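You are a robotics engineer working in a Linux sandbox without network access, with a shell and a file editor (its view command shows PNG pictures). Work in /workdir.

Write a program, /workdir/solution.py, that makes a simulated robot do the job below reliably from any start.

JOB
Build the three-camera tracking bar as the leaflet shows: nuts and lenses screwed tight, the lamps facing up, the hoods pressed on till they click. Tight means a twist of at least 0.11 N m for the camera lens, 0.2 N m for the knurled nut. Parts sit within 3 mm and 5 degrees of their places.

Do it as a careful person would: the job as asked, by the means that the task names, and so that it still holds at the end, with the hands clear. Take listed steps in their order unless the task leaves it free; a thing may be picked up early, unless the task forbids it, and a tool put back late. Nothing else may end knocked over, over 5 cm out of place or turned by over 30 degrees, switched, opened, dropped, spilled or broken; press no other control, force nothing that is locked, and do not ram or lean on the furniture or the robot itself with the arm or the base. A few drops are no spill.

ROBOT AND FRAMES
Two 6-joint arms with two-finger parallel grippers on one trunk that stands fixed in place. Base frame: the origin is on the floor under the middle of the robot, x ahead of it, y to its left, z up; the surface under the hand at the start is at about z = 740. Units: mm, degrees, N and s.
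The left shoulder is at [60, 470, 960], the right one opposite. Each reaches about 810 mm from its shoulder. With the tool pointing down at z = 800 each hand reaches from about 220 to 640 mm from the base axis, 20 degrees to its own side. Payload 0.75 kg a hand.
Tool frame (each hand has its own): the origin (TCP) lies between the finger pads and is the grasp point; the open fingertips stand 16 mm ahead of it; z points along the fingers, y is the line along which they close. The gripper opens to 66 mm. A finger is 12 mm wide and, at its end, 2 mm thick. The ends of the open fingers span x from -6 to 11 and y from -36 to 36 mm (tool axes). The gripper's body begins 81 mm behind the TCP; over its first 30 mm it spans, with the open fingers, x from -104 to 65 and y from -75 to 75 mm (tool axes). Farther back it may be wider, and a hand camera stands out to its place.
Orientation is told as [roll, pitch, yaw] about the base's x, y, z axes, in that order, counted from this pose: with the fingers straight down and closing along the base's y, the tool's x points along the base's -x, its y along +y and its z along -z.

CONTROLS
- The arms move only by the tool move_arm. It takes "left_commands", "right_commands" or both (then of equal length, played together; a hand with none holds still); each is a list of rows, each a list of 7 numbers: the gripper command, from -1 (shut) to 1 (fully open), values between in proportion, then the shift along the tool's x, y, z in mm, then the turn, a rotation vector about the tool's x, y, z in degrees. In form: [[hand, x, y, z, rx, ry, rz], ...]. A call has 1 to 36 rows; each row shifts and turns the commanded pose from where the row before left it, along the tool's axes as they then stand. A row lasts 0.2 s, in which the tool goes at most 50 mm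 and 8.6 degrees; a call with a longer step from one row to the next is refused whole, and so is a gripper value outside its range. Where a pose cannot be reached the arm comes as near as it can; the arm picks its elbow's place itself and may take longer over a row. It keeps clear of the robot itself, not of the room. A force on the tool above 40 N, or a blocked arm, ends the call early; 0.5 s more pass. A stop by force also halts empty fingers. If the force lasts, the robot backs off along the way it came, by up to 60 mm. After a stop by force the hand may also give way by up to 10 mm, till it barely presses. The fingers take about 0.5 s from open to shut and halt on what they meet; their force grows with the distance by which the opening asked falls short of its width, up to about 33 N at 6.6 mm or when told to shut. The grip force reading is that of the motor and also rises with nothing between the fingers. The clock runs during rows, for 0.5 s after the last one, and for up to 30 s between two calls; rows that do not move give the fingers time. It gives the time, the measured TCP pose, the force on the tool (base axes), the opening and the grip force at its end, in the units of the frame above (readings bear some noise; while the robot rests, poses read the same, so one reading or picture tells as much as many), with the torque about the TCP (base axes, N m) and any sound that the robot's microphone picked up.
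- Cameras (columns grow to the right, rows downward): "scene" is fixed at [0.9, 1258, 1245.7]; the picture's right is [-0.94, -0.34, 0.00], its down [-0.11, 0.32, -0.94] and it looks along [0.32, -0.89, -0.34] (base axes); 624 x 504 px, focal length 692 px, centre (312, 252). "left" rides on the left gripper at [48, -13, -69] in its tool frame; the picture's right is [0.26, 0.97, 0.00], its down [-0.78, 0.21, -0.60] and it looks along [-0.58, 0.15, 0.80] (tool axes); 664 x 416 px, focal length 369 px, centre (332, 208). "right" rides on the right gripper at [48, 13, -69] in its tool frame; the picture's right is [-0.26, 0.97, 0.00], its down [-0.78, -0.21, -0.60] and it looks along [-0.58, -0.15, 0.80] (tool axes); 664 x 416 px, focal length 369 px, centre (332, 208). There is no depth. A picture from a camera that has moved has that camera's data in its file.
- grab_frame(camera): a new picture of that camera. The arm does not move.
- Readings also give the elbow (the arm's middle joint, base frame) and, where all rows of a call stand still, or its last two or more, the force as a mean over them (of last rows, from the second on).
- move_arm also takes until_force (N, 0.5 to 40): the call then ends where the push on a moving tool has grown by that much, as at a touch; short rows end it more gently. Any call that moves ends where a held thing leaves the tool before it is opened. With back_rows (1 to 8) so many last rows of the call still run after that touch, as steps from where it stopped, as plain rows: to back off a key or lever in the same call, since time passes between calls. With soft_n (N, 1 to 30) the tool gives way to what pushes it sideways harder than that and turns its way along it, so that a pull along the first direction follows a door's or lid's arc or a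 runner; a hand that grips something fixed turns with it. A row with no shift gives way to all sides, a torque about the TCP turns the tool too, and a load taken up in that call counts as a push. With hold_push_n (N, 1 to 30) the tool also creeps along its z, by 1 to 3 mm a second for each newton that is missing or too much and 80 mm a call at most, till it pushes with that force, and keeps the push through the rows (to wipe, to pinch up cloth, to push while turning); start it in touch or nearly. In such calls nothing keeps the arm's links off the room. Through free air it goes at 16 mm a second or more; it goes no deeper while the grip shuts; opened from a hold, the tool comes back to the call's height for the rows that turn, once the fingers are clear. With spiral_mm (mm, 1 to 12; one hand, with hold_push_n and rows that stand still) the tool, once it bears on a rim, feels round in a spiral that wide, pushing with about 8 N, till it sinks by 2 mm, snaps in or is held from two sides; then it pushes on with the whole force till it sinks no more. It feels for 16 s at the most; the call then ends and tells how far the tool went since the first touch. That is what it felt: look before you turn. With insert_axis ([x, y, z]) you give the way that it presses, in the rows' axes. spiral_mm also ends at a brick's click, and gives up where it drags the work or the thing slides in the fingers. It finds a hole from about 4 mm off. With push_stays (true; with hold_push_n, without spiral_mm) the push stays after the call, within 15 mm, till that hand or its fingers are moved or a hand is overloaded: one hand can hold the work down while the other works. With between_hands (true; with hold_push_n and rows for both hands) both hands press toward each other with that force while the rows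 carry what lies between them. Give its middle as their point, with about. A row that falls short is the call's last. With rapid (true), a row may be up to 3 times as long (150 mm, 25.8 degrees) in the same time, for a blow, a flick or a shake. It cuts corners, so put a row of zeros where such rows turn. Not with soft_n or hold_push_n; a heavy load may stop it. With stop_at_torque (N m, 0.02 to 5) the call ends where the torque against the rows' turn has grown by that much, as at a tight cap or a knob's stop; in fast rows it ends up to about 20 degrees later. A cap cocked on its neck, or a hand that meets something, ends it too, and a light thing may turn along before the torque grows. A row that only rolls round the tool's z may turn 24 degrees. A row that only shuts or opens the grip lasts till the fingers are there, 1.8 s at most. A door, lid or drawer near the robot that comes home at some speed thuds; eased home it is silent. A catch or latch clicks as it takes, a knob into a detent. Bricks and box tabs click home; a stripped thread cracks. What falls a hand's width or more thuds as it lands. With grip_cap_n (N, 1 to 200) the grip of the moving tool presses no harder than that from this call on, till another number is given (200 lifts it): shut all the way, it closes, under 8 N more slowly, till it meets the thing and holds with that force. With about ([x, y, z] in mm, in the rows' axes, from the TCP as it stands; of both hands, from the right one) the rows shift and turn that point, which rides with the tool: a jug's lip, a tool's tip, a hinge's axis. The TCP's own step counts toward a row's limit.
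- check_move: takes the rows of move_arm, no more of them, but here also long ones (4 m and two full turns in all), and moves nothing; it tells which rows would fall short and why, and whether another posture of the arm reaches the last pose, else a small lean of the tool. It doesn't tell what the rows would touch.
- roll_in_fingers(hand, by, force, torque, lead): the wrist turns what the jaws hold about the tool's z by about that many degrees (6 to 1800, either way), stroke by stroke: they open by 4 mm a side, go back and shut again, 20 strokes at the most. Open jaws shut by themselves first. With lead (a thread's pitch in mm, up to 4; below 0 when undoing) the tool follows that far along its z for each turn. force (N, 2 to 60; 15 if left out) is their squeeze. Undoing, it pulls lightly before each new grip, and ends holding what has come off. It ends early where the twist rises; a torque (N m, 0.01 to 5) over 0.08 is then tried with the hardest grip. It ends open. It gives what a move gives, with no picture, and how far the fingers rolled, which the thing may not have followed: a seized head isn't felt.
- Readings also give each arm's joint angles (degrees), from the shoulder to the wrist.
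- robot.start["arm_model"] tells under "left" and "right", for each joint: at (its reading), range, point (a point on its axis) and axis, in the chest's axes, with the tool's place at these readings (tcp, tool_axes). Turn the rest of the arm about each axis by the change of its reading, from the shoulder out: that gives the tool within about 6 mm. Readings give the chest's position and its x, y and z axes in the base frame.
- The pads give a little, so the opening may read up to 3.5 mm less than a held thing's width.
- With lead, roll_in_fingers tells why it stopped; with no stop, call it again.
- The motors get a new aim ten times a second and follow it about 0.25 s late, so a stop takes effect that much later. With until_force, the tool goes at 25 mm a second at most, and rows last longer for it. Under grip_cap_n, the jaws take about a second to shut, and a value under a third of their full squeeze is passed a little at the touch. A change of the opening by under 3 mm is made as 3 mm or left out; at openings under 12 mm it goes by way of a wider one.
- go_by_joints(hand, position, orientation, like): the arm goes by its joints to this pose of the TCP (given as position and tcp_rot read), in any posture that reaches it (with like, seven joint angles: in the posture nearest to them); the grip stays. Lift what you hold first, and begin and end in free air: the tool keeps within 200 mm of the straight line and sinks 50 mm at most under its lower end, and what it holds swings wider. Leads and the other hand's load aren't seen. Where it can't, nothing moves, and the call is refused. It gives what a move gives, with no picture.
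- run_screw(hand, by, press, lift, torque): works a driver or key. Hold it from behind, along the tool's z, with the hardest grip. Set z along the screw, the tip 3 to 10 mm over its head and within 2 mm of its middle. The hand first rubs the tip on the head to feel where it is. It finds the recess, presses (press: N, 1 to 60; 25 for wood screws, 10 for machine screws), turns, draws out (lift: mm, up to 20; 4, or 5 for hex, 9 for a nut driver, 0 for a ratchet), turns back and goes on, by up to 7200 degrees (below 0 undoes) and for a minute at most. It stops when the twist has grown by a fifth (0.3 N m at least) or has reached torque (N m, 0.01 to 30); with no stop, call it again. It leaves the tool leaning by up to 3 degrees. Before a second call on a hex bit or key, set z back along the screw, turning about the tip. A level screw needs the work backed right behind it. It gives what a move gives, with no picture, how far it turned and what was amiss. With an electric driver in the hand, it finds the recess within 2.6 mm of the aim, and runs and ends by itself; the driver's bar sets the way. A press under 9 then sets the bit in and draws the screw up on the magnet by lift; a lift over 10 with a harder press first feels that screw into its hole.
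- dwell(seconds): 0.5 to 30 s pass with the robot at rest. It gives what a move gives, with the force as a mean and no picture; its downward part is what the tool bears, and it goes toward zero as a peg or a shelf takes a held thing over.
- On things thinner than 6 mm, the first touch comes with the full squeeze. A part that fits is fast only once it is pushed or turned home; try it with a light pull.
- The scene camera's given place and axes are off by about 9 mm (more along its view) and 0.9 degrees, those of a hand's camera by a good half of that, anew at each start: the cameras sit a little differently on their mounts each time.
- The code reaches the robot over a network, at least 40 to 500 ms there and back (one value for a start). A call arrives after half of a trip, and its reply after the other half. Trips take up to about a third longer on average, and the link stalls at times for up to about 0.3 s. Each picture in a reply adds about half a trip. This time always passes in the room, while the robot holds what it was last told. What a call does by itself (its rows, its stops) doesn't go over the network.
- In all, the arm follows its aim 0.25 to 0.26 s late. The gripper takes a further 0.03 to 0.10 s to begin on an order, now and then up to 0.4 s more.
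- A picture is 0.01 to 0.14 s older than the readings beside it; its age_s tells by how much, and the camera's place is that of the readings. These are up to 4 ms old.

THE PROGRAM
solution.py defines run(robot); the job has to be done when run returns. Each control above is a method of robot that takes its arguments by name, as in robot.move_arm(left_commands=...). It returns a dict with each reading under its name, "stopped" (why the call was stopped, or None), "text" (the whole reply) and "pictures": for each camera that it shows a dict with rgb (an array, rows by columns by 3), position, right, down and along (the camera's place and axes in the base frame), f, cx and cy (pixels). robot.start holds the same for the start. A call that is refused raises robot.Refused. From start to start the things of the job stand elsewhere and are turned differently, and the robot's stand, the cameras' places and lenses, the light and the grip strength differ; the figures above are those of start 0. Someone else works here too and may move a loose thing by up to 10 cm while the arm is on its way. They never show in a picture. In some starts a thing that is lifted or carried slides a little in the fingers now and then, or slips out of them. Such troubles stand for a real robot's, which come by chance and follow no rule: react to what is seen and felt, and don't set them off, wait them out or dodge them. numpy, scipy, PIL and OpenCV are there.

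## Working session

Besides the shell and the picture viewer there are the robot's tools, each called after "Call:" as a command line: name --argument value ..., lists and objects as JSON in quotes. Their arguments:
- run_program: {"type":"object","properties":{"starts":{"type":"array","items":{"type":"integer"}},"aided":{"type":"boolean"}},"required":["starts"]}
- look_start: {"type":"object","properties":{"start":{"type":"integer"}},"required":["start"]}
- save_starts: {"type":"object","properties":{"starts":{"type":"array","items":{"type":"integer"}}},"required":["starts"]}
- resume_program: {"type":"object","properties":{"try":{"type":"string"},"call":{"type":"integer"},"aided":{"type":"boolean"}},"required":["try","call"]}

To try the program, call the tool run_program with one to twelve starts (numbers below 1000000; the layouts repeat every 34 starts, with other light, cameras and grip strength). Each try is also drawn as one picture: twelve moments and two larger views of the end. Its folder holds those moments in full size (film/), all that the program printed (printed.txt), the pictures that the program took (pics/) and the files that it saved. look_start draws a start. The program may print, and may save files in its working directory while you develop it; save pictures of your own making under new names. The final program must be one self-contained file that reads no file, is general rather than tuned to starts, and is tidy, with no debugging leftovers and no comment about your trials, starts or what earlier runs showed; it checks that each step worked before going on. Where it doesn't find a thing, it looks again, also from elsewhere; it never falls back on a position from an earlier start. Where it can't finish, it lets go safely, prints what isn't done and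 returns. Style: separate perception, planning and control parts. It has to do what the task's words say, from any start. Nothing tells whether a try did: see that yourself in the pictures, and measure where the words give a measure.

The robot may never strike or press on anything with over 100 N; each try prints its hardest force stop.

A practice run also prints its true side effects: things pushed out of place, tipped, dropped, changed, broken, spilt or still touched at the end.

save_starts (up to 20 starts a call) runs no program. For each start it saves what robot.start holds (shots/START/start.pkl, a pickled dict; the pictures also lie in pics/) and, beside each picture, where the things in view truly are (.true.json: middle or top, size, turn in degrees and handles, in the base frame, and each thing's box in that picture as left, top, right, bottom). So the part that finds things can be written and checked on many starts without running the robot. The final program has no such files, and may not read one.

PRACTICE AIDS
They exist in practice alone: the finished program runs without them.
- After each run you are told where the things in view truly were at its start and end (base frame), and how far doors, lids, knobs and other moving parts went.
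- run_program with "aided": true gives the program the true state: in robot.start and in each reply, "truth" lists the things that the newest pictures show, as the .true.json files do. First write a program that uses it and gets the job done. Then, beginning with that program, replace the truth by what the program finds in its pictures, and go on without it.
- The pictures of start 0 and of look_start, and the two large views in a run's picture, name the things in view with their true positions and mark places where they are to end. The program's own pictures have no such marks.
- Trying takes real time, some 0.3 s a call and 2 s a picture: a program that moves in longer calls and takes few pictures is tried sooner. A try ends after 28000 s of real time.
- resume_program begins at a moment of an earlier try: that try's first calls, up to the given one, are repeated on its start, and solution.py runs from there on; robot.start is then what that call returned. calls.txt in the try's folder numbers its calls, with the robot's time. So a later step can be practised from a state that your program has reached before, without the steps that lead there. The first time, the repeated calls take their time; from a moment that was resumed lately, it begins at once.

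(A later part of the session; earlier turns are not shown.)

View /workdir/view/m.png

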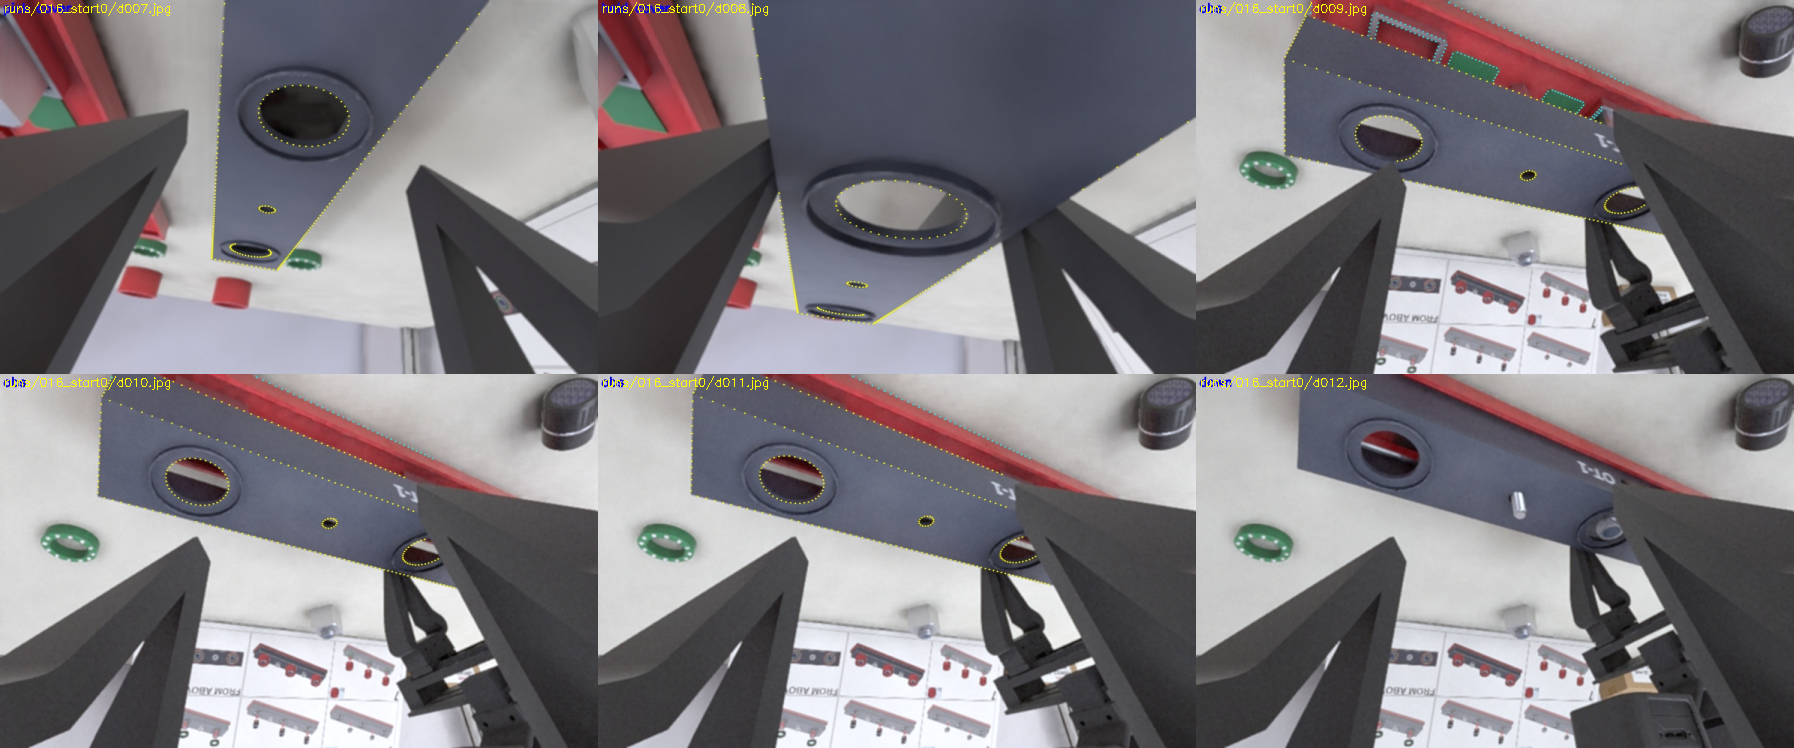

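```bash
cd /workdir; wc -l src/*.py dev/*.py; cat solution.py
```

```text
  104 src/a_geometry.py
   78 src/b_kinematics.py
  271 src/c_vision.py
  117 src/d_parts.py
  101 src/e_finding.py
  172 src/g_arm.py
   16 dev/an1.py
   57 dev/base.py
   36 dev/dv.py
   78 dev/exp.py
   73 dev/geo.py
   49 dev/geofit.py
   30 dev/gf.py
   10 dev/plot.py
   12 dev/t1.py
   15 dev/t2.py
   18 dev/t3.py
   27 dev/t4.py
   14 dev/t5.py
   53 dev/t6.py
    7 dev/t7.py
   13 dev/t8.py
   10 dev/u1.py
   20 dev/u2.py
   12 dev/u3.py
   23 dev/u4.py
   43 dev/u5.py
 1459 total
import sys; sys.path.insert(0,'/workdir/dev')
from exp import *
def run(robot):
    robot=Rec(robot)
    try:
        rig=setup(robot);L,R=rig.arms;a=L
        place_camera(rig,L,first(rig,'camera',(404,374)),160);place_camera(rig,L,first(rig,'camera',(615,406)),0);say('calls',len(robot.log))
        P=along(first(rig,'cover'))
        held=pick(a,'cover',P,hand_axes(heading(P[:3,0])-180,25),(0,0,29),58,up=40)
        C=rig.chassis;G=C@shift(0,0,11)@inverse(held);go(a,moved(G,32*Z),clear=860)
        go(R,view_pose(R,carry(C,(-90,0,35)),230,40,20))
        for up in(24,23,23):
            pic=R.look();Q=sight(pic,'cover',a.pose@held,3,1,1);Cs=sight(pic,'chassis',C,3,1,hid=[('cover',Q)]);shot(pic,'obs',(SH['cover'],Q),(SH['chassis'],Cs,(SH['cover'],Q)))
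            rel=inverse(Cs)@Q;say('rel',rel[:3,3],np.degrees(rotvec_of(rel[:3,:3])));G=a.pose@inverse(held@inverse(rel)@shift(0,0,11)) if 0 else (a.pose@held@inverse(rel))@shift(0,0,11)@inverse(held)
            a.settle(moved(G,up*Z))
        for d in(12,0,-8):
            tell(a.follow(a.line(moved(G,d*Z),speed=4)),a.side);say(d,step_of(inverse(G)@a.pose))
        pic=R.look();shot(pic,'down');a.set_grip(66);a.glide(moved(a.pose,60*Z));park(R);pic=a.look();say(truths(robot,'cover'),truths(robot,'chassis'));say('calls',len(robot.log))
    finally: robot.save()
```

```bash
cd /workdir; cat src/a_geometry.py src/b_kinematics.py src/g_arm.py
```

```text
import cv2
import numpy as np
from scipy import ndimage, optimize
from scipy.spatial.transform import Rotation


# ======================================================================================
# Geometry
# ======================================================================================

X, Y, Z = np.eye(3)
TOOL_DOWN = np.diag([-1.0, 1.0, -1.0])


def unit(v):
    v = np.asarray(v, float)
    return v / np.maximum(np.linalg.norm(v, axis=-1, keepdims=True), 1e-12)


def turn(rotvec):
    """Rotation matrix of a rotation vector (radians)."""
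    return cv2.Rodrigues(np.asarray(rotvec, float).reshape(3))[0]


def turn_about(axis, degrees):
    return turn(unit(axis) * np.radians(degrees))


def rotvec_of(rotation):
    return Rotation.from_matrix(rotation).as_rotvec()


def turn_between(a, b):
    """Shortest rotation that takes direction a to direction b."""
    a, b = unit(a), unit(b)
    axis = np.cross(a, b)
    return turn(unit(axis) * np.arctan2(np.linalg.norm(axis), a @ b))


def angle_between(a, b):
    return float(np.degrees(np.arccos(np.clip(unit(a) @ unit(b), -1, 1))))


def wrap(angle, period=360.0):
    return (angle + period / 2) % period - period / 2


def heading(v):
    return float(np.degrees(np.arctan2(v[1], v[0])))


def level(degrees):
    """Horizontal unit vector with this heading."""
    return np.array([np.cos(np.radians(degrees)), np.sin(np.radians(degrees)), 0.0])


def frame(rotation=None, position=(0, 0, 0)):
    pose = np.eye(4)
    if rotation is not None:
        pose[:3, :3] = rotation
    pose[:3, 3] = position
    return pose


def shift(x=0.0, y=0.0, z=0.0):
    return frame(None, (x, y, z))


def moved(pose, by):
    return frame(pose[:3, :3], pose[:3, 3] + by)


def inverse(pose):
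    return frame(pose[:3, :3].T, -pose[:3, :3].T @ pose[:3, 3])


def carry(pose, points):
    return np.asarray(points, float) @ pose[:3, :3].T + pose[:3, 3]


def nudge(step):
    """Pose of a six-vector: shift in mm, then rotation vector in radians."""
    return frame(turn(step[3:]), step[:3])


def step_of(pose):
    return np.r_[pose[:3, 3], rotvec_of(pose[:3, :3])]


def adjoint(pose):
    """Takes a small step in the pose's own frame to the frame that the pose is given in."""
    rotation, (x, y, z) = pose[:3, :3], pose[:3, 3]
    cross = np.array([[0, -z, y], [z, 0, -x], [-y, x, 0]])
    return np.block([[rotation, cross @ rotation], [np.zeros((3, 3)), rotation]])


def spread(mm, degrees):
    """Covariance of a pose from standard deviations along and about its axes."""
    return np.diag(np.r_[np.broadcast_to(mm, 3), np.radians(np.broadcast_to(degrees, 3))] ** 2)


def nearest_rotation(matrix):
    u, _, vt = np.linalg.svd(matrix)
    return u @ vt
from a_geometry import *
# ======================================================================================
# Kinematics
# ======================================================================================

WRIST_TO_TCP = 200.0


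class Chain:
    """The six joints of one arm, as the robot describes them. Angles are in radians."""

    def __init__(self, model, chest):
        self.listed = [i for i, axis in enumerate(model["axis"]) if np.any(axis)]
        self.home = self.angles(model["at"])
        self.low, self.high = np.radians(model["range"])[self.listed].T
        self.points = carry(chest, np.array(model["point"])[self.listed])
        self.axes = unit(np.array(model["axis"])[self.listed] @ chest[:3, :3].T)
        self.tool = chest @ frame(nearest_rotation(np.array(model["tool_axes"]).T), model["tcp"])
        self.shoulder = self.points[1]

    def angles(self, readings):
        return np.radians(readings)[self.listed]

    def pose_and_jacobian(self, joints):
        rotation, position = np.eye(3), np.zeros(3)
        axes, points = np.empty((2, 6, 3))
        for i, angle in enumerate(joints - self.home):
            axes[i], points[i] = rotation @ self.axes[i], rotation @ self.points[i] + position
            rotation = rotation @ turn(self.axes[i] * angle)
            position = points[i] - rotation @ self.points[i]
        pose = frame(rotation, position) @ self.tool
        return pose, np.vstack([np.cross(axes, pose[:3, 3] - points).T, axes.T])

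    def pose(self, joints):
        return self.pose_and_jacobian(joints)[0]

    def nearest(self, pose, joints):
        """The joint angles that come nearest to a pose, sought from the given ones, and the miss in mm."""
        scale = np.repeat([1.0, WRIST_TO_TCP], 3)
        for _ in range(25):
            now, jacobian = self.pose_and_jacobian(joints)
            miss = scale * np.r_[pose[:3, 3] - now[:3, 3], rotvec_of(pose[:3, :3] @ now[:3, :3].T)]
            if np.linalg.norm(miss) < 0.01:
                break
            jacobian *= scale[:, None]
            step = np.linalg.solve(jacobian.T @ jacobian + 4 * np.eye(6), jacobian.T @ miss)
            joints = joints + step / max(1.0, np.abs(step).max() / 0.4)
        return joints, np.linalg.norm(miss)

    def stretch(self, pose):
        """How far the wrist is from the shoulder with the tool at this pose."""
        return float(np.linalg.norm(pose[:3, 3] - WRIST_TO_TCP * pose[:3, 2] - self.shoulder))

    def posture(self, pose):
        """Joint angles for a pose with the elbow up and the wrist bent down, or None."""
        wrist = pose[:3, 3] - WRIST_TO_TCP * pose[:3, 2] - self.shoulder
        joints = np.radians([0.0, 10.0, 80.0, 0.0, 80.0, 0.0])
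        joints[0] = np.radians(heading(wrist)) * self.axes[0, 2]
        now, jacobian = self.pose_and_jacobian(joints)
        twist = turn_between(now[:3, 2], pose[:3, 2]) @ now[:3, 0]
        joints[5] = (np.arctan2(np.cross(twist, pose[:3, 0]) @ pose[:3, 2], twist @ pose[:3, 0])
                     * np.sign(jacobian[3:, 5] @ now[:3, 2]))
        joints, miss = self.nearest(pose, joints)
        joints[5] = wrap(joints[5], 2 * np.pi)
        return joints if miss < 0.1 and joints[4] > np.radians(12) and self.allows(joints) else None

    def allows(self, joints, margin=np.radians(9)):
        return bool(np.all(joints > self.low + margin) and np.all(joints < self.high - margin))


def orientation(roll, pitch, yaw):
    """The tool's axes for angles as the robot tells them."""
    return Rotation.from_euler("xyz", (roll, pitch, yaw), degrees=True).as_matrix() @ TOOL_DOWN


def hand_axes(yaw, lean=0.0):
    """Tool axes with the hand camera facing along yaw, and the fingers leaning that way by lean."""
    return turn_about(Z, yaw) @ turn_about(Y, -lean) @ TOOL_DOWN
from e_finding import *
# ======================================================================================
# Control: the arms
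# ======================================================================================

FULL_OPENING = 66.0
ROW_SHIFT, ROW_TURN, ROWS_PER_CALL = 46.0, 8.0, 36
FRICTION_BAND = np.radians([0.33, 0.62, 0.36, 0.08, 0.03, 0.1])    # how far each joint trails its aim


class Setback(Exception):
    """A step did not go as planned; the job looks again and tries anew."""


def eased(length):
    """Fractions of a way that takes length rows at full speed, with a gentle start and end."""
    count = max(2, int(np.ceil(length)) + 3)
    speeds = np.minimum(np.minimum(np.arange(count) + 1.0, np.arange(count, 0, -1) - 0.5) / 2.5, 1.0)
    return np.cumsum(speeds) / speeds.sum()


def between(a, b, part):
    return frame(a[:3, :3] @ turn(part * rotvec_of(a[:3, :3].T @ b[:3, :3])), a[:3, 3] + part * (b[:3, 3] - a[:3, 3]))


def rows_between(a, b, speed=ROW_SHIFT, swing=ROW_TURN):
    step = step_of(inverse(a) @ b)
    return max(np.linalg.norm(step[:3]) / speed, np.degrees(np.linalg.norm(step[3:])) / swing)


class Arm:
    """One arm with its hand and camera. Poses are true poses: the calibration is applied here.

    A joint only moves once its aim leads it by more than its friction band, so every move is
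    planned in joint angles, and each joint's aim is put ahead by that band.
    """

    def __init__(self, rig, side):
        start = rig.robot.start
        self.rig, self.side, self.sign = rig, side, 1 if side == "left" else -1
        self.chain = Chain(start["arm_model"][side], frame(np.transpose(start["chest axes"]), start["chest position"]))
        self.read(start)
        shot = start["pictures"][side]
        self.calibration = Calibration(self.chain, inverse(self.chain.pose(self.joints)) @ camera_pose(shot))
        self.table_colours = [table_colour(shot["rgb"])]
        self.aim, self.band, self.grip = self.joints, FRICTION_BAND.copy(), FULL_OPENING

    def read(self, reply):
        told = frame(orientation(*reply[self.side + "_tcp_rot"]), reply[self.side + "_position"])
        self.joints = self.chain.nearest(told, self.chain.angles(reply[self.side + "_joint angles"]))[0]
        self.opening = reply[self.side + "_opening"]
        self.force = np.array(reply[self.side + "_ft_force"])

    @property
    def pose(self):
        return self.calibration.tool(self.joints)

    def posture(self, pose):
        joints = self.chain.posture(pose)
        return None if joints is None else joints - self.calibration.offsets

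    def joints_for(self, pose, near):
        return self.chain.nearest(pose, near + self.calibration.offsets)[0] - self.calibration.offsets

    def look(self):
        shot = self.rig.robot.grab_frame(camera=self.side)["pictures"][self.side]
        calibration = self.calibration
        self.joints = self.chain.nearest(camera_pose(shot) @ inverse(calibration.given_mount), self.joints)[0]
        if len(self.table_colours) < 12:
            self.table_colours.append(table_colour(shot["rgb"]))
        picture = Picture(shot, np.median(self.table_colours, axis=0), self.pose @ calibration.mount)
        picture.free = ~finger_mask(picture, calibration.mount, self.opening)
        return picture

    # Paths are lists of joint angles, one for each row.

    def line(self, *poses, speed=ROW_SHIFT, swing=ROW_TURN):
        path, start = [self.joints], self.pose
        for goal in poses:
            for part in eased(rows_between(start, goal, speed, swing)):
                path.append(self.joints_for(between(start, goal, part), path[-1]))
            start = goal
        return path[1:]

    def arc(self, start, goal):
        marks = [self.chain.pose(start + part * (goal - start)) for part in np.linspace(0, 1, 9)]
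        length = 8 * max(rows_between(a, b) for a, b in zip(marks, marks[1:]))
        return [start + part * (goal - start) for part in eased(length)]

    def aims(self, path):
        """The aims that draw the joints along a path against their friction."""
        lead, passed, aims = np.clip(self.aim - self.joints, -self.band, self.band), self.joints, []
        for joints in path:
            moves = np.abs(joints - passed) > np.radians(0.03)
            lead, passed = np.where(moves, np.sign(joints - passed) * self.band, lead), np.where(moves, joints, passed)
            aims.append(joints + lead)
        return aims

    def rows(self, aims):
        rows, before = [], self.chain.pose(self.aim)
        for aim in aims:
            pose = self.chain.pose(aim)
            count = int(rows_between(before, pose, 49, 8.5)) + 1
            for part in range(count):
                step = step_of(inverse(between(before, pose, part / count)) @ between(before, pose, (part + 1) / count))
                rows.append([self.grip / FULL_OPENING * 2 - 1, *step[:3], *np.degrees(step[3:])])
            before = pose
        return np.array(rows).tolist()

    def follow(self, path, rest=1, **options):
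        return self.rig.follow({self: path}, rest, **options)

    def arrive(self):
        """In free air a joint is never farther from its aim than its band."""
        self.aim = self.joints + np.clip(self.aim - self.joints, -self.band, self.band)

    def glide(self, *poses, speed=ROW_SHIFT, swing=ROW_TURN, rest=1):
        """Moves the tool along straight lines through free air."""
        self.follow(self.line(*poses, speed=speed, swing=swing), rest)
        self.arrive()

    def settle(self, pose, within=0.5, tries=6):
        """Brings the tool over a nearby pose. The big joints move in jerks, so the wrist does the last bit."""
        for _ in range(tries):
            now, jacobian = self.chain.pose_and_jacobian(self.joints + self.calibration.offsets)
            gap = np.r_[pose[:3, 3] - now[:3, 3], rotvec_of(pose[:3, :3] @ now[:3, :3].T)]
            step = np.zeros(6)
            step[3:] = np.linalg.lstsq(jacobian[[0, 1, 5], 3:], gap[[0, 1, 5]], rcond=None)[0] * 0.8
            left = gap - jacobian @ step
            if abs(left[2]) > 2.5 or np.linalg.norm(left[3:]) > np.radians(0.8):
                step = np.linalg.solve(jacobian, gap)
            elif np.linalg.norm(gap[:2]) < within and abs(gap[5]) < np.radians(0.6):
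                return True
            length = rows_between(now, self.calibration.tool(self.joints + step), 5, 2) - 1
            self.follow([self.joints + part * step for part in eased(length)], 1)
            self.arrive()
        return False

    def set_grip(self, opening, rest=3, **options):
        self.grip = float(np.clip(opening, 0, FULL_OPENING))
        return self.rig.play({self: [self.aim] * rest}, **options)


class Rig:
    """The robot with both of its arms."""

    def __init__(self, robot):
        self.robot = robot
        self.left, self.right = self.arms = Arm(self, "left"), Arm(self, "right")

    def call(self, control, **arguments):
        reply = getattr(self.robot, control)(**arguments)
        for arm in self.arms:
            arm.read(reply)
        return reply

    def play(self, aims, **options):
        """Sends the arms through lists of aims together."""
        rows = {arm: arm.rows(aims[arm]) for arm in aims}
        length = max(map(len, rows.values()))
        for arm in rows:
            rows[arm] += [rows[arm][-1][:1] + [0.0] * 6] * (length - len(rows[arm]))
            arm.aim = aims[arm][-1]
        for first in range(0, length, ROWS_PER_CALL):
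            commands = {arm.side + "_commands": rows[arm][first:first + ROWS_PER_CALL] for arm in rows}
            reply = self.call("move_arm", **commands, **options)
            if reply["stopped"]:
                break
        return reply

    def follow(self, paths, rest=1, **options):
        return self.play({arm: arm.aims(path + path[-1:] * rest) for arm, path in paths.items()}, **options)
```

```bash
cd /workdir; cat src/c_vision.py src/d_parts.py
```

```text
from a_geometry import *
# ======================================================================================
# Perception: pictures, edge models and their fitting
# ======================================================================================

RED, GREEN, BLUE, LIGHT, ANY = range(5)      # what changes across an edge
CUE_STEP = np.array([0.10, 0.06, 0.05, 0.22, 0.10])    # a clear change of each cue


class Box:
    def __init__(self, size, bottom, top, at=(0.0, 0.0)):
        half = np.broadcast_to(size, 2) / 2
        self.low = np.r_[np.subtract(at, half), bottom]
        self.high = np.r_[np.add(at, half), top]

    def span(self, eye, rays):
        """Where each ray from the eye enters and leaves, in lengths of the ray."""
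        rays = np.where(np.abs(rays) < 1e-9, 1e-9, rays)
        a, b = (self.low - eye) / rays, (self.high - eye) / rays
        return np.minimum(a, b).max(1), np.maximum(a, b).min(1)


class Cylinder:
    def __init__(self, diameter, bottom, top, at=(0.0, 0.0)):
        self.radius, self.bottom, self.top, self.at = diameter / 2, bottom, top, np.array(at, float)

    def span(self, eye, rays):
        offset, flat = eye[:2] - self.at, rays[:, :2]
        a, b = np.maximum((flat ** 2).sum(1), 1e-12), flat @ offset
        root = b * b - a * (offset @ offset - self.radius ** 2)
        width = np.sqrt(np.maximum(root, 0))
        rise = np.where(np.abs(rays[:, 2]) < 1e-9, 1e-9, rays[:, 2])
        low, high = (self.bottom - eye[2]) / rise, (self.top - eye[2]) / rise
        enter = np.maximum((-b - width) / a, np.minimum(low, high))
        leave = np.minimum((-b + width) / a, np.maximum(low, high))
        return enter, np.where(root > 0, leave, enter - 1)


class Shape:
    """A part as the cameras see it: solids that hide things, and points along its edges.

    Each edge point has a tangent, a direction to its inner side, and two cues: one for when it
    is seen against the part itself and one for when it is on the outline. A cue is (channel,
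    sign of the inner side), or None where that edge is of no use.
    """

    def __init__(self, outline):
        self.outline = outline
        self.solids, self.barrels = [], []
        self.points, self.tangents, self.inwards = np.zeros((3, 0, 3))
        self.cues = np.zeros((0, 4), int)

    def solid(self, body, *holes):
        self.solids.append((body, holes))

    def _cues(self, cue, outline, count):
        outline = self.outline if outline == "same" else outline
        return np.tile([*(cue or (-1, 0)), *(outline or (-1, 0))], (count, 1))

    def _add(self, points, tangents, inwards, cue, outline):
        self.points = np.vstack([self.points, points])
        self.tangents = np.vstack([self.tangents, np.broadcast_to(tangents, points.shape)])
        self.inwards = np.vstack([self.inwards, np.broadcast_to(inwards, points.shape)])
        self.cues = np.vstack([self.cues, self._cues(cue, outline, len(points))])

    def line(self, a, b, inward, cue=None, outline="same", gap=2.5):
        a, b = np.array(a, float), np.array(b, float)
        count = max(2, round(np.linalg.norm(b - a) / gap))
        part = (np.arange(count)[:, None] + 0.5) / count
        self._add(a + part * (b - a), unit(b - a), unit(inward), cue, outline)

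    def rectangle(self, size, z, cue=None, at=(0, 0), slope=0.0, corner=1.0, **options):
        half, middle = np.broadcast_to(size, 2) / 2, np.r_[at, z]
        for out, along, reach, length in ((X, Y, *half), (Y, X, *half[::-1])):
            for side in (-1, 1):
                mid, arm = middle + side * reach * out, (length - corner) * along
                self.line(mid - arm, mid + arm, slope * Z - side * out, cue, **options)

    def uprights(self, size, bottom, top, cue=None, **options):
        half = np.broadcast_to(size, 2) / 2
        for sx, sy in ((1, 1), (1, -1), (-1, 1), (-1, -1)):
            x, y = half * (sx, sy)
            self.line((x, y, bottom), (x, y, top), (-sx, -sy, 0), cue, **options)

    def circle(self, diameter, z, cue=None, at=(0, 0), slope=0.0, outline="same", count=40):
        angle = np.arange(count) * 2 * np.pi / count
        out = np.c_[np.cos(angle), np.sin(angle), np.zeros(count)]
        self._add(np.r_[at, z] + out * diameter / 2, np.cross(Z, out), unit(slope * Z - out), cue, outline)

    def barrel(self, diameter, bottom, top, cue=None, at=(0, 0), outline="same", count=8):
        heights = bottom + (np.arange(count) + 0.5) / count * (top - bottom)
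        self.barrels.append((diameter / 2, np.array(at, float), heights, self._cues(cue, outline, count)))

    def blocks(self, eye, rays, before=np.inf):
        """Which rays from the eye (in the part's frame) meet it before that length."""
        blocked = np.zeros(len(rays), bool)
        for body, holes in self.solids:
            enter, leave = body.span(eye, rays)
            enter, leave = np.maximum(enter, 0), np.minimum(leave, before)
            hit = leave > enter
            for hole in holes if hit.any() else ():
                hole_enter, hole_leave = hole.span(eye, rays)
                hit &= ~((hole_enter <= enter + 1e-6) & (hole_leave >= leave - 1e-6))
            blocked |= hit
        return blocked

    def seen_from(self, eye):
        """The visible edge points: (points, tangents, inward directions, channels, signs)."""
        lists = [[self.points], [self.tangents], [self.inwards], [self.cues]]
        for radius, at, heights, cues in self.barrels:
            offset = eye[:2] - at
            distance = np.linalg.norm(offset)
            for side in (-1, 1) if distance > 1.05 * radius else ():
                out = level(heading(offset) + side * np.degrees(np.arccos(radius / distance)))
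                points = np.r_[at, 0] + radius * out + heights[:, None] * Z
                for collected, new in zip(lists, (points, Z + 0 * points, 0 * points - out, cues)):
                    collected.append(new)
        points, tangents, inwards, cues = map(np.vstack, lists)
        rays = points - eye
        across = unit(np.cross(rays, tangents))
        across *= np.sign((across * inwards).sum(1, keepdims=True) + 1e-9)
        short = 1 - 0.4 / np.linalg.norm(rays, axis=1)
        visible = ~self.blocks(eye, rays - 0.1 * across, short)
        on_outline = ~self.blocks(eye, rays - 0.6 * across)
        cue = np.where(on_outline[:, None], cues[:, 2:], cues[:, :2])
        keep = visible & (cue[:, 0] >= 0)
        return points[keep], tangents[keep], across[keep], cue[keep, 0], cue[keep, 1]


def table_colour(rgb):
    """The colour of the bare table, which is the largest light, nearly grey area in a picture."""
    pixels = np.asarray(rgb, float)[::4, ::4].reshape(-1, 3)
    high, low = pixels.max(1), pixels.min(1)
    pale = pixels[high - low < 0.4 * high]
    return np.median(pale[pale.sum(1) > 0.7 * np.percentile(pale.sum(1), 95)], axis=0)


def camera_pose(shot):
    return frame(nearest_rotation(np.array([shot["right"], shot["down"], shot["along"]], float).T), shot["position"])


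class Picture:
    """One picture of a hand camera, in colours relative to the table's, and the camera's true pose."""

    def __init__(self, shot, table_colour, pose):
        self.f, self.centre = shot["f"], np.array([shot["cx"], shot["cy"]]) - 0.5
        self.height, self.width = shot["rgb"].shape[:2]
        self.pose = pose
        self.free = np.ones((self.height, self.width), bool)
        self.colour = cv2.GaussianBlur(np.float32(shot["rgb"] / table_colour), (0, 0), 0.8)
        red, green, blue = self.colour.transpose(2, 0, 1)
        total = red + green + blue + 0.25
        self.channels = np.stack([(2 * red - green - blue) / total / 2, (2 * green - red - blue) / total / 2,
                                  (2 * blue - red - green) / total / 2, np.log(total)])

    def on_plane(self, pixels, z):
        """Where the rays through these pixels meet a level plane."""
        rays = self.rays(pixels) @ self.pose[:3, :3].T
        return self.pose[:3, 3] + rays * (z - self.pose[2, 3]) / np.minimum(rays[..., 2:], -1e-3)

    def pixels_of(self, points):
        return self.pixels(carry(inverse(self.pose), points))

    def pixels(self, points):
        """Pixels of points given in the camera's frame."""
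        return points[..., :2] / np.maximum(points[..., 2:], 1e-3) * self.f + self.centre

    def rays(self, pixels):
        pixels = np.asarray(pixels, float)
        return np.concatenate([(pixels - self.centre) / self.f, np.ones_like(pixels[..., :1])], -1)

    def usable(self, pixels):
        column, row = np.round(pixels).astype(int).T
        inside = (column >= 3) & (column < self.width - 3) & (row >= 3) & (row < self.height - 3)
        return inside & self.free[row.clip(0, self.height - 1), column.clip(0, self.width - 1)]

    def sample(self, layer, pixels):
        pixels = pixels.astype(np.float32)
        return cv2.remap(layer, pixels[..., 0], pixels[..., 1], cv2.INTER_LINEAR, borderMode=cv2.BORDER_REPLICATE)


class Edges:
    """The edges of a shape as they fall in a picture, with the shape at a pose in the camera's frame."""

    def __init__(self, picture, shape, pose, hidden_by=()):
        points, tangents, inwards, channels, signs = shape.seen_from(inverse(pose)[:3, 3])
        seen = carry(pose, points)
        pixels = picture.pixels(seen)
        keep = (seen[:, 2] > 20) & picture.usable(pixels.clip(-9, 9999))
        for other, other_pose in hidden_by:
            back = inverse(other_pose)
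            keep &= ~other.blocks(back[:3, 3], seen @ back[:3, :3].T, 0.99)
        along = unit(picture.pixels(carry(pose, points + 0.1 * tangents)) - pixels)
        inner = picture.pixels(carry(pose, points + 0.1 * inwards)) - pixels
        normals = along[:, ::-1] * (1, -1)
        normals *= np.sign((normals * inner).sum(1, keepdims=True) + 1e-12)
        self.picture, self.points, self.pixels = picture, points[keep], pixels[keep]
        self.normals, self.channels, self.signs = normals[keep], channels[keep], signs[keep]

    def strengths(self, reach):
        """How clear an edge of the right kind is at each whole pixel along each normal."""
        steps = np.arange(-reach - 1, reach + 2)
        line = self.pixels[:, None] + steps[None, :, None] * self.normals[:, None]
        side = self.normals[:, None, ::-1] * (1, -1)
        profiles = np.stack([sum(self.picture.sample(layer, line + k * side) for k in (-1.2, 0, 1.2)) / 3
                             for layer in self.picture.channels])
        slopes = profiles[..., 2:] - profiles[..., :-2]
        mixed = np.sqrt(9 * (slopes[:3] ** 2).sum(0) + slopes[3] ** 2)
        slopes = np.concatenate([slopes, mixed[None]])[self.channels, np.arange(len(line))]
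        signs = np.where(self.channels == ANY, 1, self.signs)
        return slopes * (signs / CUE_STEP[self.channels])[:, None]

    def match(self, reach):
        """Offset along each normal to the likeliest edge, and that edge's strength."""
        strength = self.strengths(reach + 1)
        left, mid, right = strength[:, :-2], strength[:, 1:-1], strength[:, 2:]
        steps = np.arange(-reach, reach + 1)
        merit = np.where((mid >= left) & (mid > right), np.sqrt(mid.clip(0, 3)), 0)
        best = (merit * np.exp(-(steps / reach) ** 2)).argmax(1)
        left, mid, right, merit = (a[np.arange(len(best)), best] for a in (left, mid, right, merit))
        offsets = steps[best] + ((left - right) / np.minimum(left - 2 * mid + right, -1e-6) / 2).clip(-0.5, 0.5)
        open_view = self.picture.usable(self.pixels + offsets[:, None] * self.normals)
        return offsets, merit ** 2 * open_view

    def best_slide(self, reach, step=2):
        """The shift in the picture, up to reach pixels, at which most edges fall on edges."""
        strength = ndimage.maximum_filter1d(self.strengths(int(1.42 * reach) + 2).clip(0, 1), step + 1, axis=1)
        steps = np.arange(-reach, reach + 1, step)
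        slides = np.stack(np.meshgrid(steps, steps), -1).reshape(-1, 2)
        index = np.round(self.normals @ slides.T).astype(int) + strength.shape[1] // 2
        merit = np.take_along_axis(strength, index, 1).mean(0)
        return slides[(merit * (1 - 0.1 * (slides ** 2).sum(1) / reach ** 2)).argmax()]

    def jacobian(self, pose):
        """Where the points fall along their normals at this pose, and how a step of it moves them."""
        seen = carry(pose, self.points)
        offsets = ((self.picture.pixels(seen) - self.pixels) * self.normals).sum(1)
        slope = np.c_[self.normals, -(self.normals * seen[:, :2]).sum(1) / seen[:, 2]]
        slope = (slope * self.picture.f / seen[:, 2:]) @ pose[:3, :3]
        return offsets, np.hstack([slope, np.cross(self.points, slope)])


class Fit:
    """A shape's pose in a camera's frame, with how well the picture bears it out."""

    def __init__(self, pose, information=None, support=0.0, count=0):
        self.pose, self.support, self.count = pose, support, count
        self.information = np.zeros((6, 6)) if information is None else information


def fit_shape(picture, shape, guess, doubt, slide=0, reaches=(8, 5, 3, 3), hidden_by=()):
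    """Fits a shape's edges to a picture. guess is in the camera's frame, doubt its covariance."""
    pose, prior = guess, np.linalg.inv(doubt)
    for round_, reach in enumerate(((slide,) if slide else ()) + tuple(reaches)):
        edges = Edges(picture, shape, pose, hidden_by)
        if len(edges.points) < 12:
            return Fit(guess)
        if slide and round_ == 0:
            wanted, clear = edges.normals @ edges.best_slide(slide), np.ones(len(edges.points))
        else:
            wanted, clear = edges.match(reach)
        trust = clear.clip(0, 1) * (clear > 0.2) * min(1.0, 60 / len(clear))
        for scale in (reach, reach / 2, reach / 3, reach / 4):
            offsets, jacobian = edges.jacobian(pose)
            miss = wanted - offsets
            weights = trust / (1 + (miss / scale) ** 2) ** 2
            information = jacobian.T @ (jacobian * weights[:, None])
            pull = jacobian.T @ (weights * miss) + prior @ step_of(inverse(pose) @ guess)
            pose = pose @ nudge(np.linalg.solve(information + prior, pull))
    agreed = (np.abs(wanted - edges.jacobian(pose)[0]) < 1.3) * (2 * clear).clip(0, 1)
    return Fit(pose, information, float(agreed.mean()), len(agreed))
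from c_vision import *
# ======================================================================================
# Perception: the parts' looks and measures (mm; a part's origin is the middle of its foot)
# ======================================================================================

TABLE = 740.0
STATIONS = (-160.0, 0.0, 160.0)          # pockets, along the chassis
STUDS = (-80.0, 80.0)
BOARDS = (-116.0, -44.0, 44.0, 116.0)    # green circuit boards


def chassis_shape():
    shape = Shape((RED, 1))
    shape.solid(Box((420.6, 68.6), 3.3, 11))
    shape.solid(Box((420.6, 68.6), 3.3, 15.3), Box((411, 58.8), -1, 99))
    shape.rectangle((420.6, 68.6), 15.3, slope=-1, gap=4)
    shape.rectangle((420.6, 68.6), 3.3, slope=1, gap=4)
    for x in STATIONS:
        shape.solid(Box(41.7, 11, 18.1, (x, 0)), Box(34.2, -1, 99, (x, 0)))
        shape.solid(Box(41.7, 11, 19.7, (x, 0)), Box(37.3, -1, 99, (x, 0)))
        shape.rectangle(41.7, 19.7, (RED, -1), (x, 0), outline=None)
        shape.rectangle(34.2, 18.1, (RED, 1), (x, 0))
    for x in BOARDS:
        shape.rectangle((32.1, 24.3), 11.6, (GREEN, 1), (x, 0))
    for x in STUDS:
        shape.solid(Cylinder(14, 11, 40.5, (x, 0)))
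        shape.solid(Cylinder(8.3, 11, 59, (x, 0)))
    return shape


def cover_shape():
    shape = Shape((LIGHT, -1))
    shape.solid(Box((410, 57.8), 0, 32.9))
    shape.rectangle((410, 57.8), 32.9, (ANY, 1), slope=-1, gap=4)
    shape.rectangle((410, 57.8), 0, slope=1, gap=4)
    shape.uprights((410, 57.8), 0, 32.9)
    for x in STATIONS:
        shape.solid(Cylinder(46.5, 32.9, 35.7, (x, 0)), Cylinder(44.4, 0, 99, (x, 0)))
        shape.circle(31.2, 33, (ANY, 1), (x, 0))
    for x in STUDS:
        shape.circle(9, 33, (LIGHT, -1), (x, 0), count=16)
    return shape


def camera_shape():
    shape = Shape((ANY, 1))
    shape.solid(Box(33.6, 0, 28.2))
    shape.solid(Box(31.6, 0, 29.4))
    shape.solid(Cylinder(19.8, 0, 35.8))
    shape.rectangle(33.6, 28.2, (ANY, 1), corner=3, slope=-1)
    shape.rectangle(33.6, 0.2, corner=3, slope=1)
    shape.circle(12.7, 37, (BLUE, 1), outline=(BLUE, 1))
    shape.circle(19.8, 35.8, (ANY, 1), count=24)
    return shape


def nut_shape():
    shape = Shape((ANY, 1))
    shape.solid(Cylinder(26.5, 5.8, 15.6))
    shape.circle(26.5, 15.6, (ANY, 1), slope=-1)
    shape.circle(26.5, 5.8, slope=1)
    shape.circle(8.2, 16, (LIGHT, -1), count=20)
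    shape.barrel(26.5, 6.8, 14.6, count=5)
    return shape


def lens_shape():
    shape = Shape((LIGHT, -1))
    shape.solid(Cylinder(26.8, 0.4, 33.7))
    shape.circle(26.8, 0.4, slope=1)
    shape.circle(26.8, 33.7, slope=-1)
    shape.barrel(26.8, 1, 12.7)
    shape.barrel(27.7, 17, 31)
    shape.circle(27.1, 13.9, (LIGHT, 1), slope=100, outline=None)
    shape.circle(27.1, 15.7, (LIGHT, 1), slope=-100, outline=None)
    return shape


def tube_shape(cue, outer, inner, height):
    shape = Shape((cue, 1))
    shape.solid(Cylinder(outer, 0, height), Cylinder(inner, -1, 99))
    shape.circle(outer, height, slope=-1, count=60)
    shape.circle(outer, 0, slope=1, count=60)
    shape.barrel(outer, 0, height)
    shape.circle(inner, height, (LIGHT, -1), outline=(cue, -1), count=48)
    shape.circle(inner, 0, slope=-1, outline=(cue, -1), count=48)
    return shape


def fingers_shape(opening):
    """The finger tips' outline in the tool frame."""
    shape = Shape((LIGHT, -1))
    for side in (-1, 1):
        far, near = (np.array([x, side * opening / 2, 17.2]) for x in (-0.8, 9.1))
        outer = near + side * 2.17 * Y
        shape.line(far + 0.7 * X, near - 0.7 * X, (0, side, -1), (LIGHT, -1), gap=0.7)
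        shape.line(far - Z / 2, far + 40 * np.array([-0.362, side * 0.1, -1]), (1, side, 0), (LIGHT, -1), gap=1.5)
        shape.line(outer - Z / 2, outer + 30 * np.array([0.195, side * 0.428, -1]), (-1, -side * 0.2, -0.3),
                   (LIGHT, -1), gap=1.5)
    return shape


FINGER_HULLS = (np.array([(-0.8, 0, 17.2), (9.1, 0, 17.2), (9.1, 2.2, 17.2), (-0.8, 2.2, 17.2),
                          (-22.5, 6, -43), (20.8, 4, -43), (20.8, 28, -43), (-22.5, 28, -43)]),
                np.array([(x, y, z) for x, z in ((20, -36), (28.5, -47), (28.5, -60), (-20, -60), (-20, -36))
                          for y in (5, 32)]))


def finger_mask(picture, mount, opening, margin=5):
    """The pixels that the hand's own fingers cover."""
    mask = np.zeros((picture.height, picture.width), np.uint8)
    for side in (-1, 1):
        for hull in FINGER_HULLS:
            corners = carry(inverse(mount), (hull + opening / 2 * Y) * (1, side, 1))
            corners[:, 2] = np.maximum(corners[:, 2], 2)
            cv2.fillConvexPoly(mask, cv2.convexHull(picture.pixels(corners).round().astype(np.int32)), 1)
    return cv2.dilate(mask, cv2.getStructuringElement(cv2.MORPH_ELLIPSE, (2 * margin + 1,) * 2)) > 0
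```

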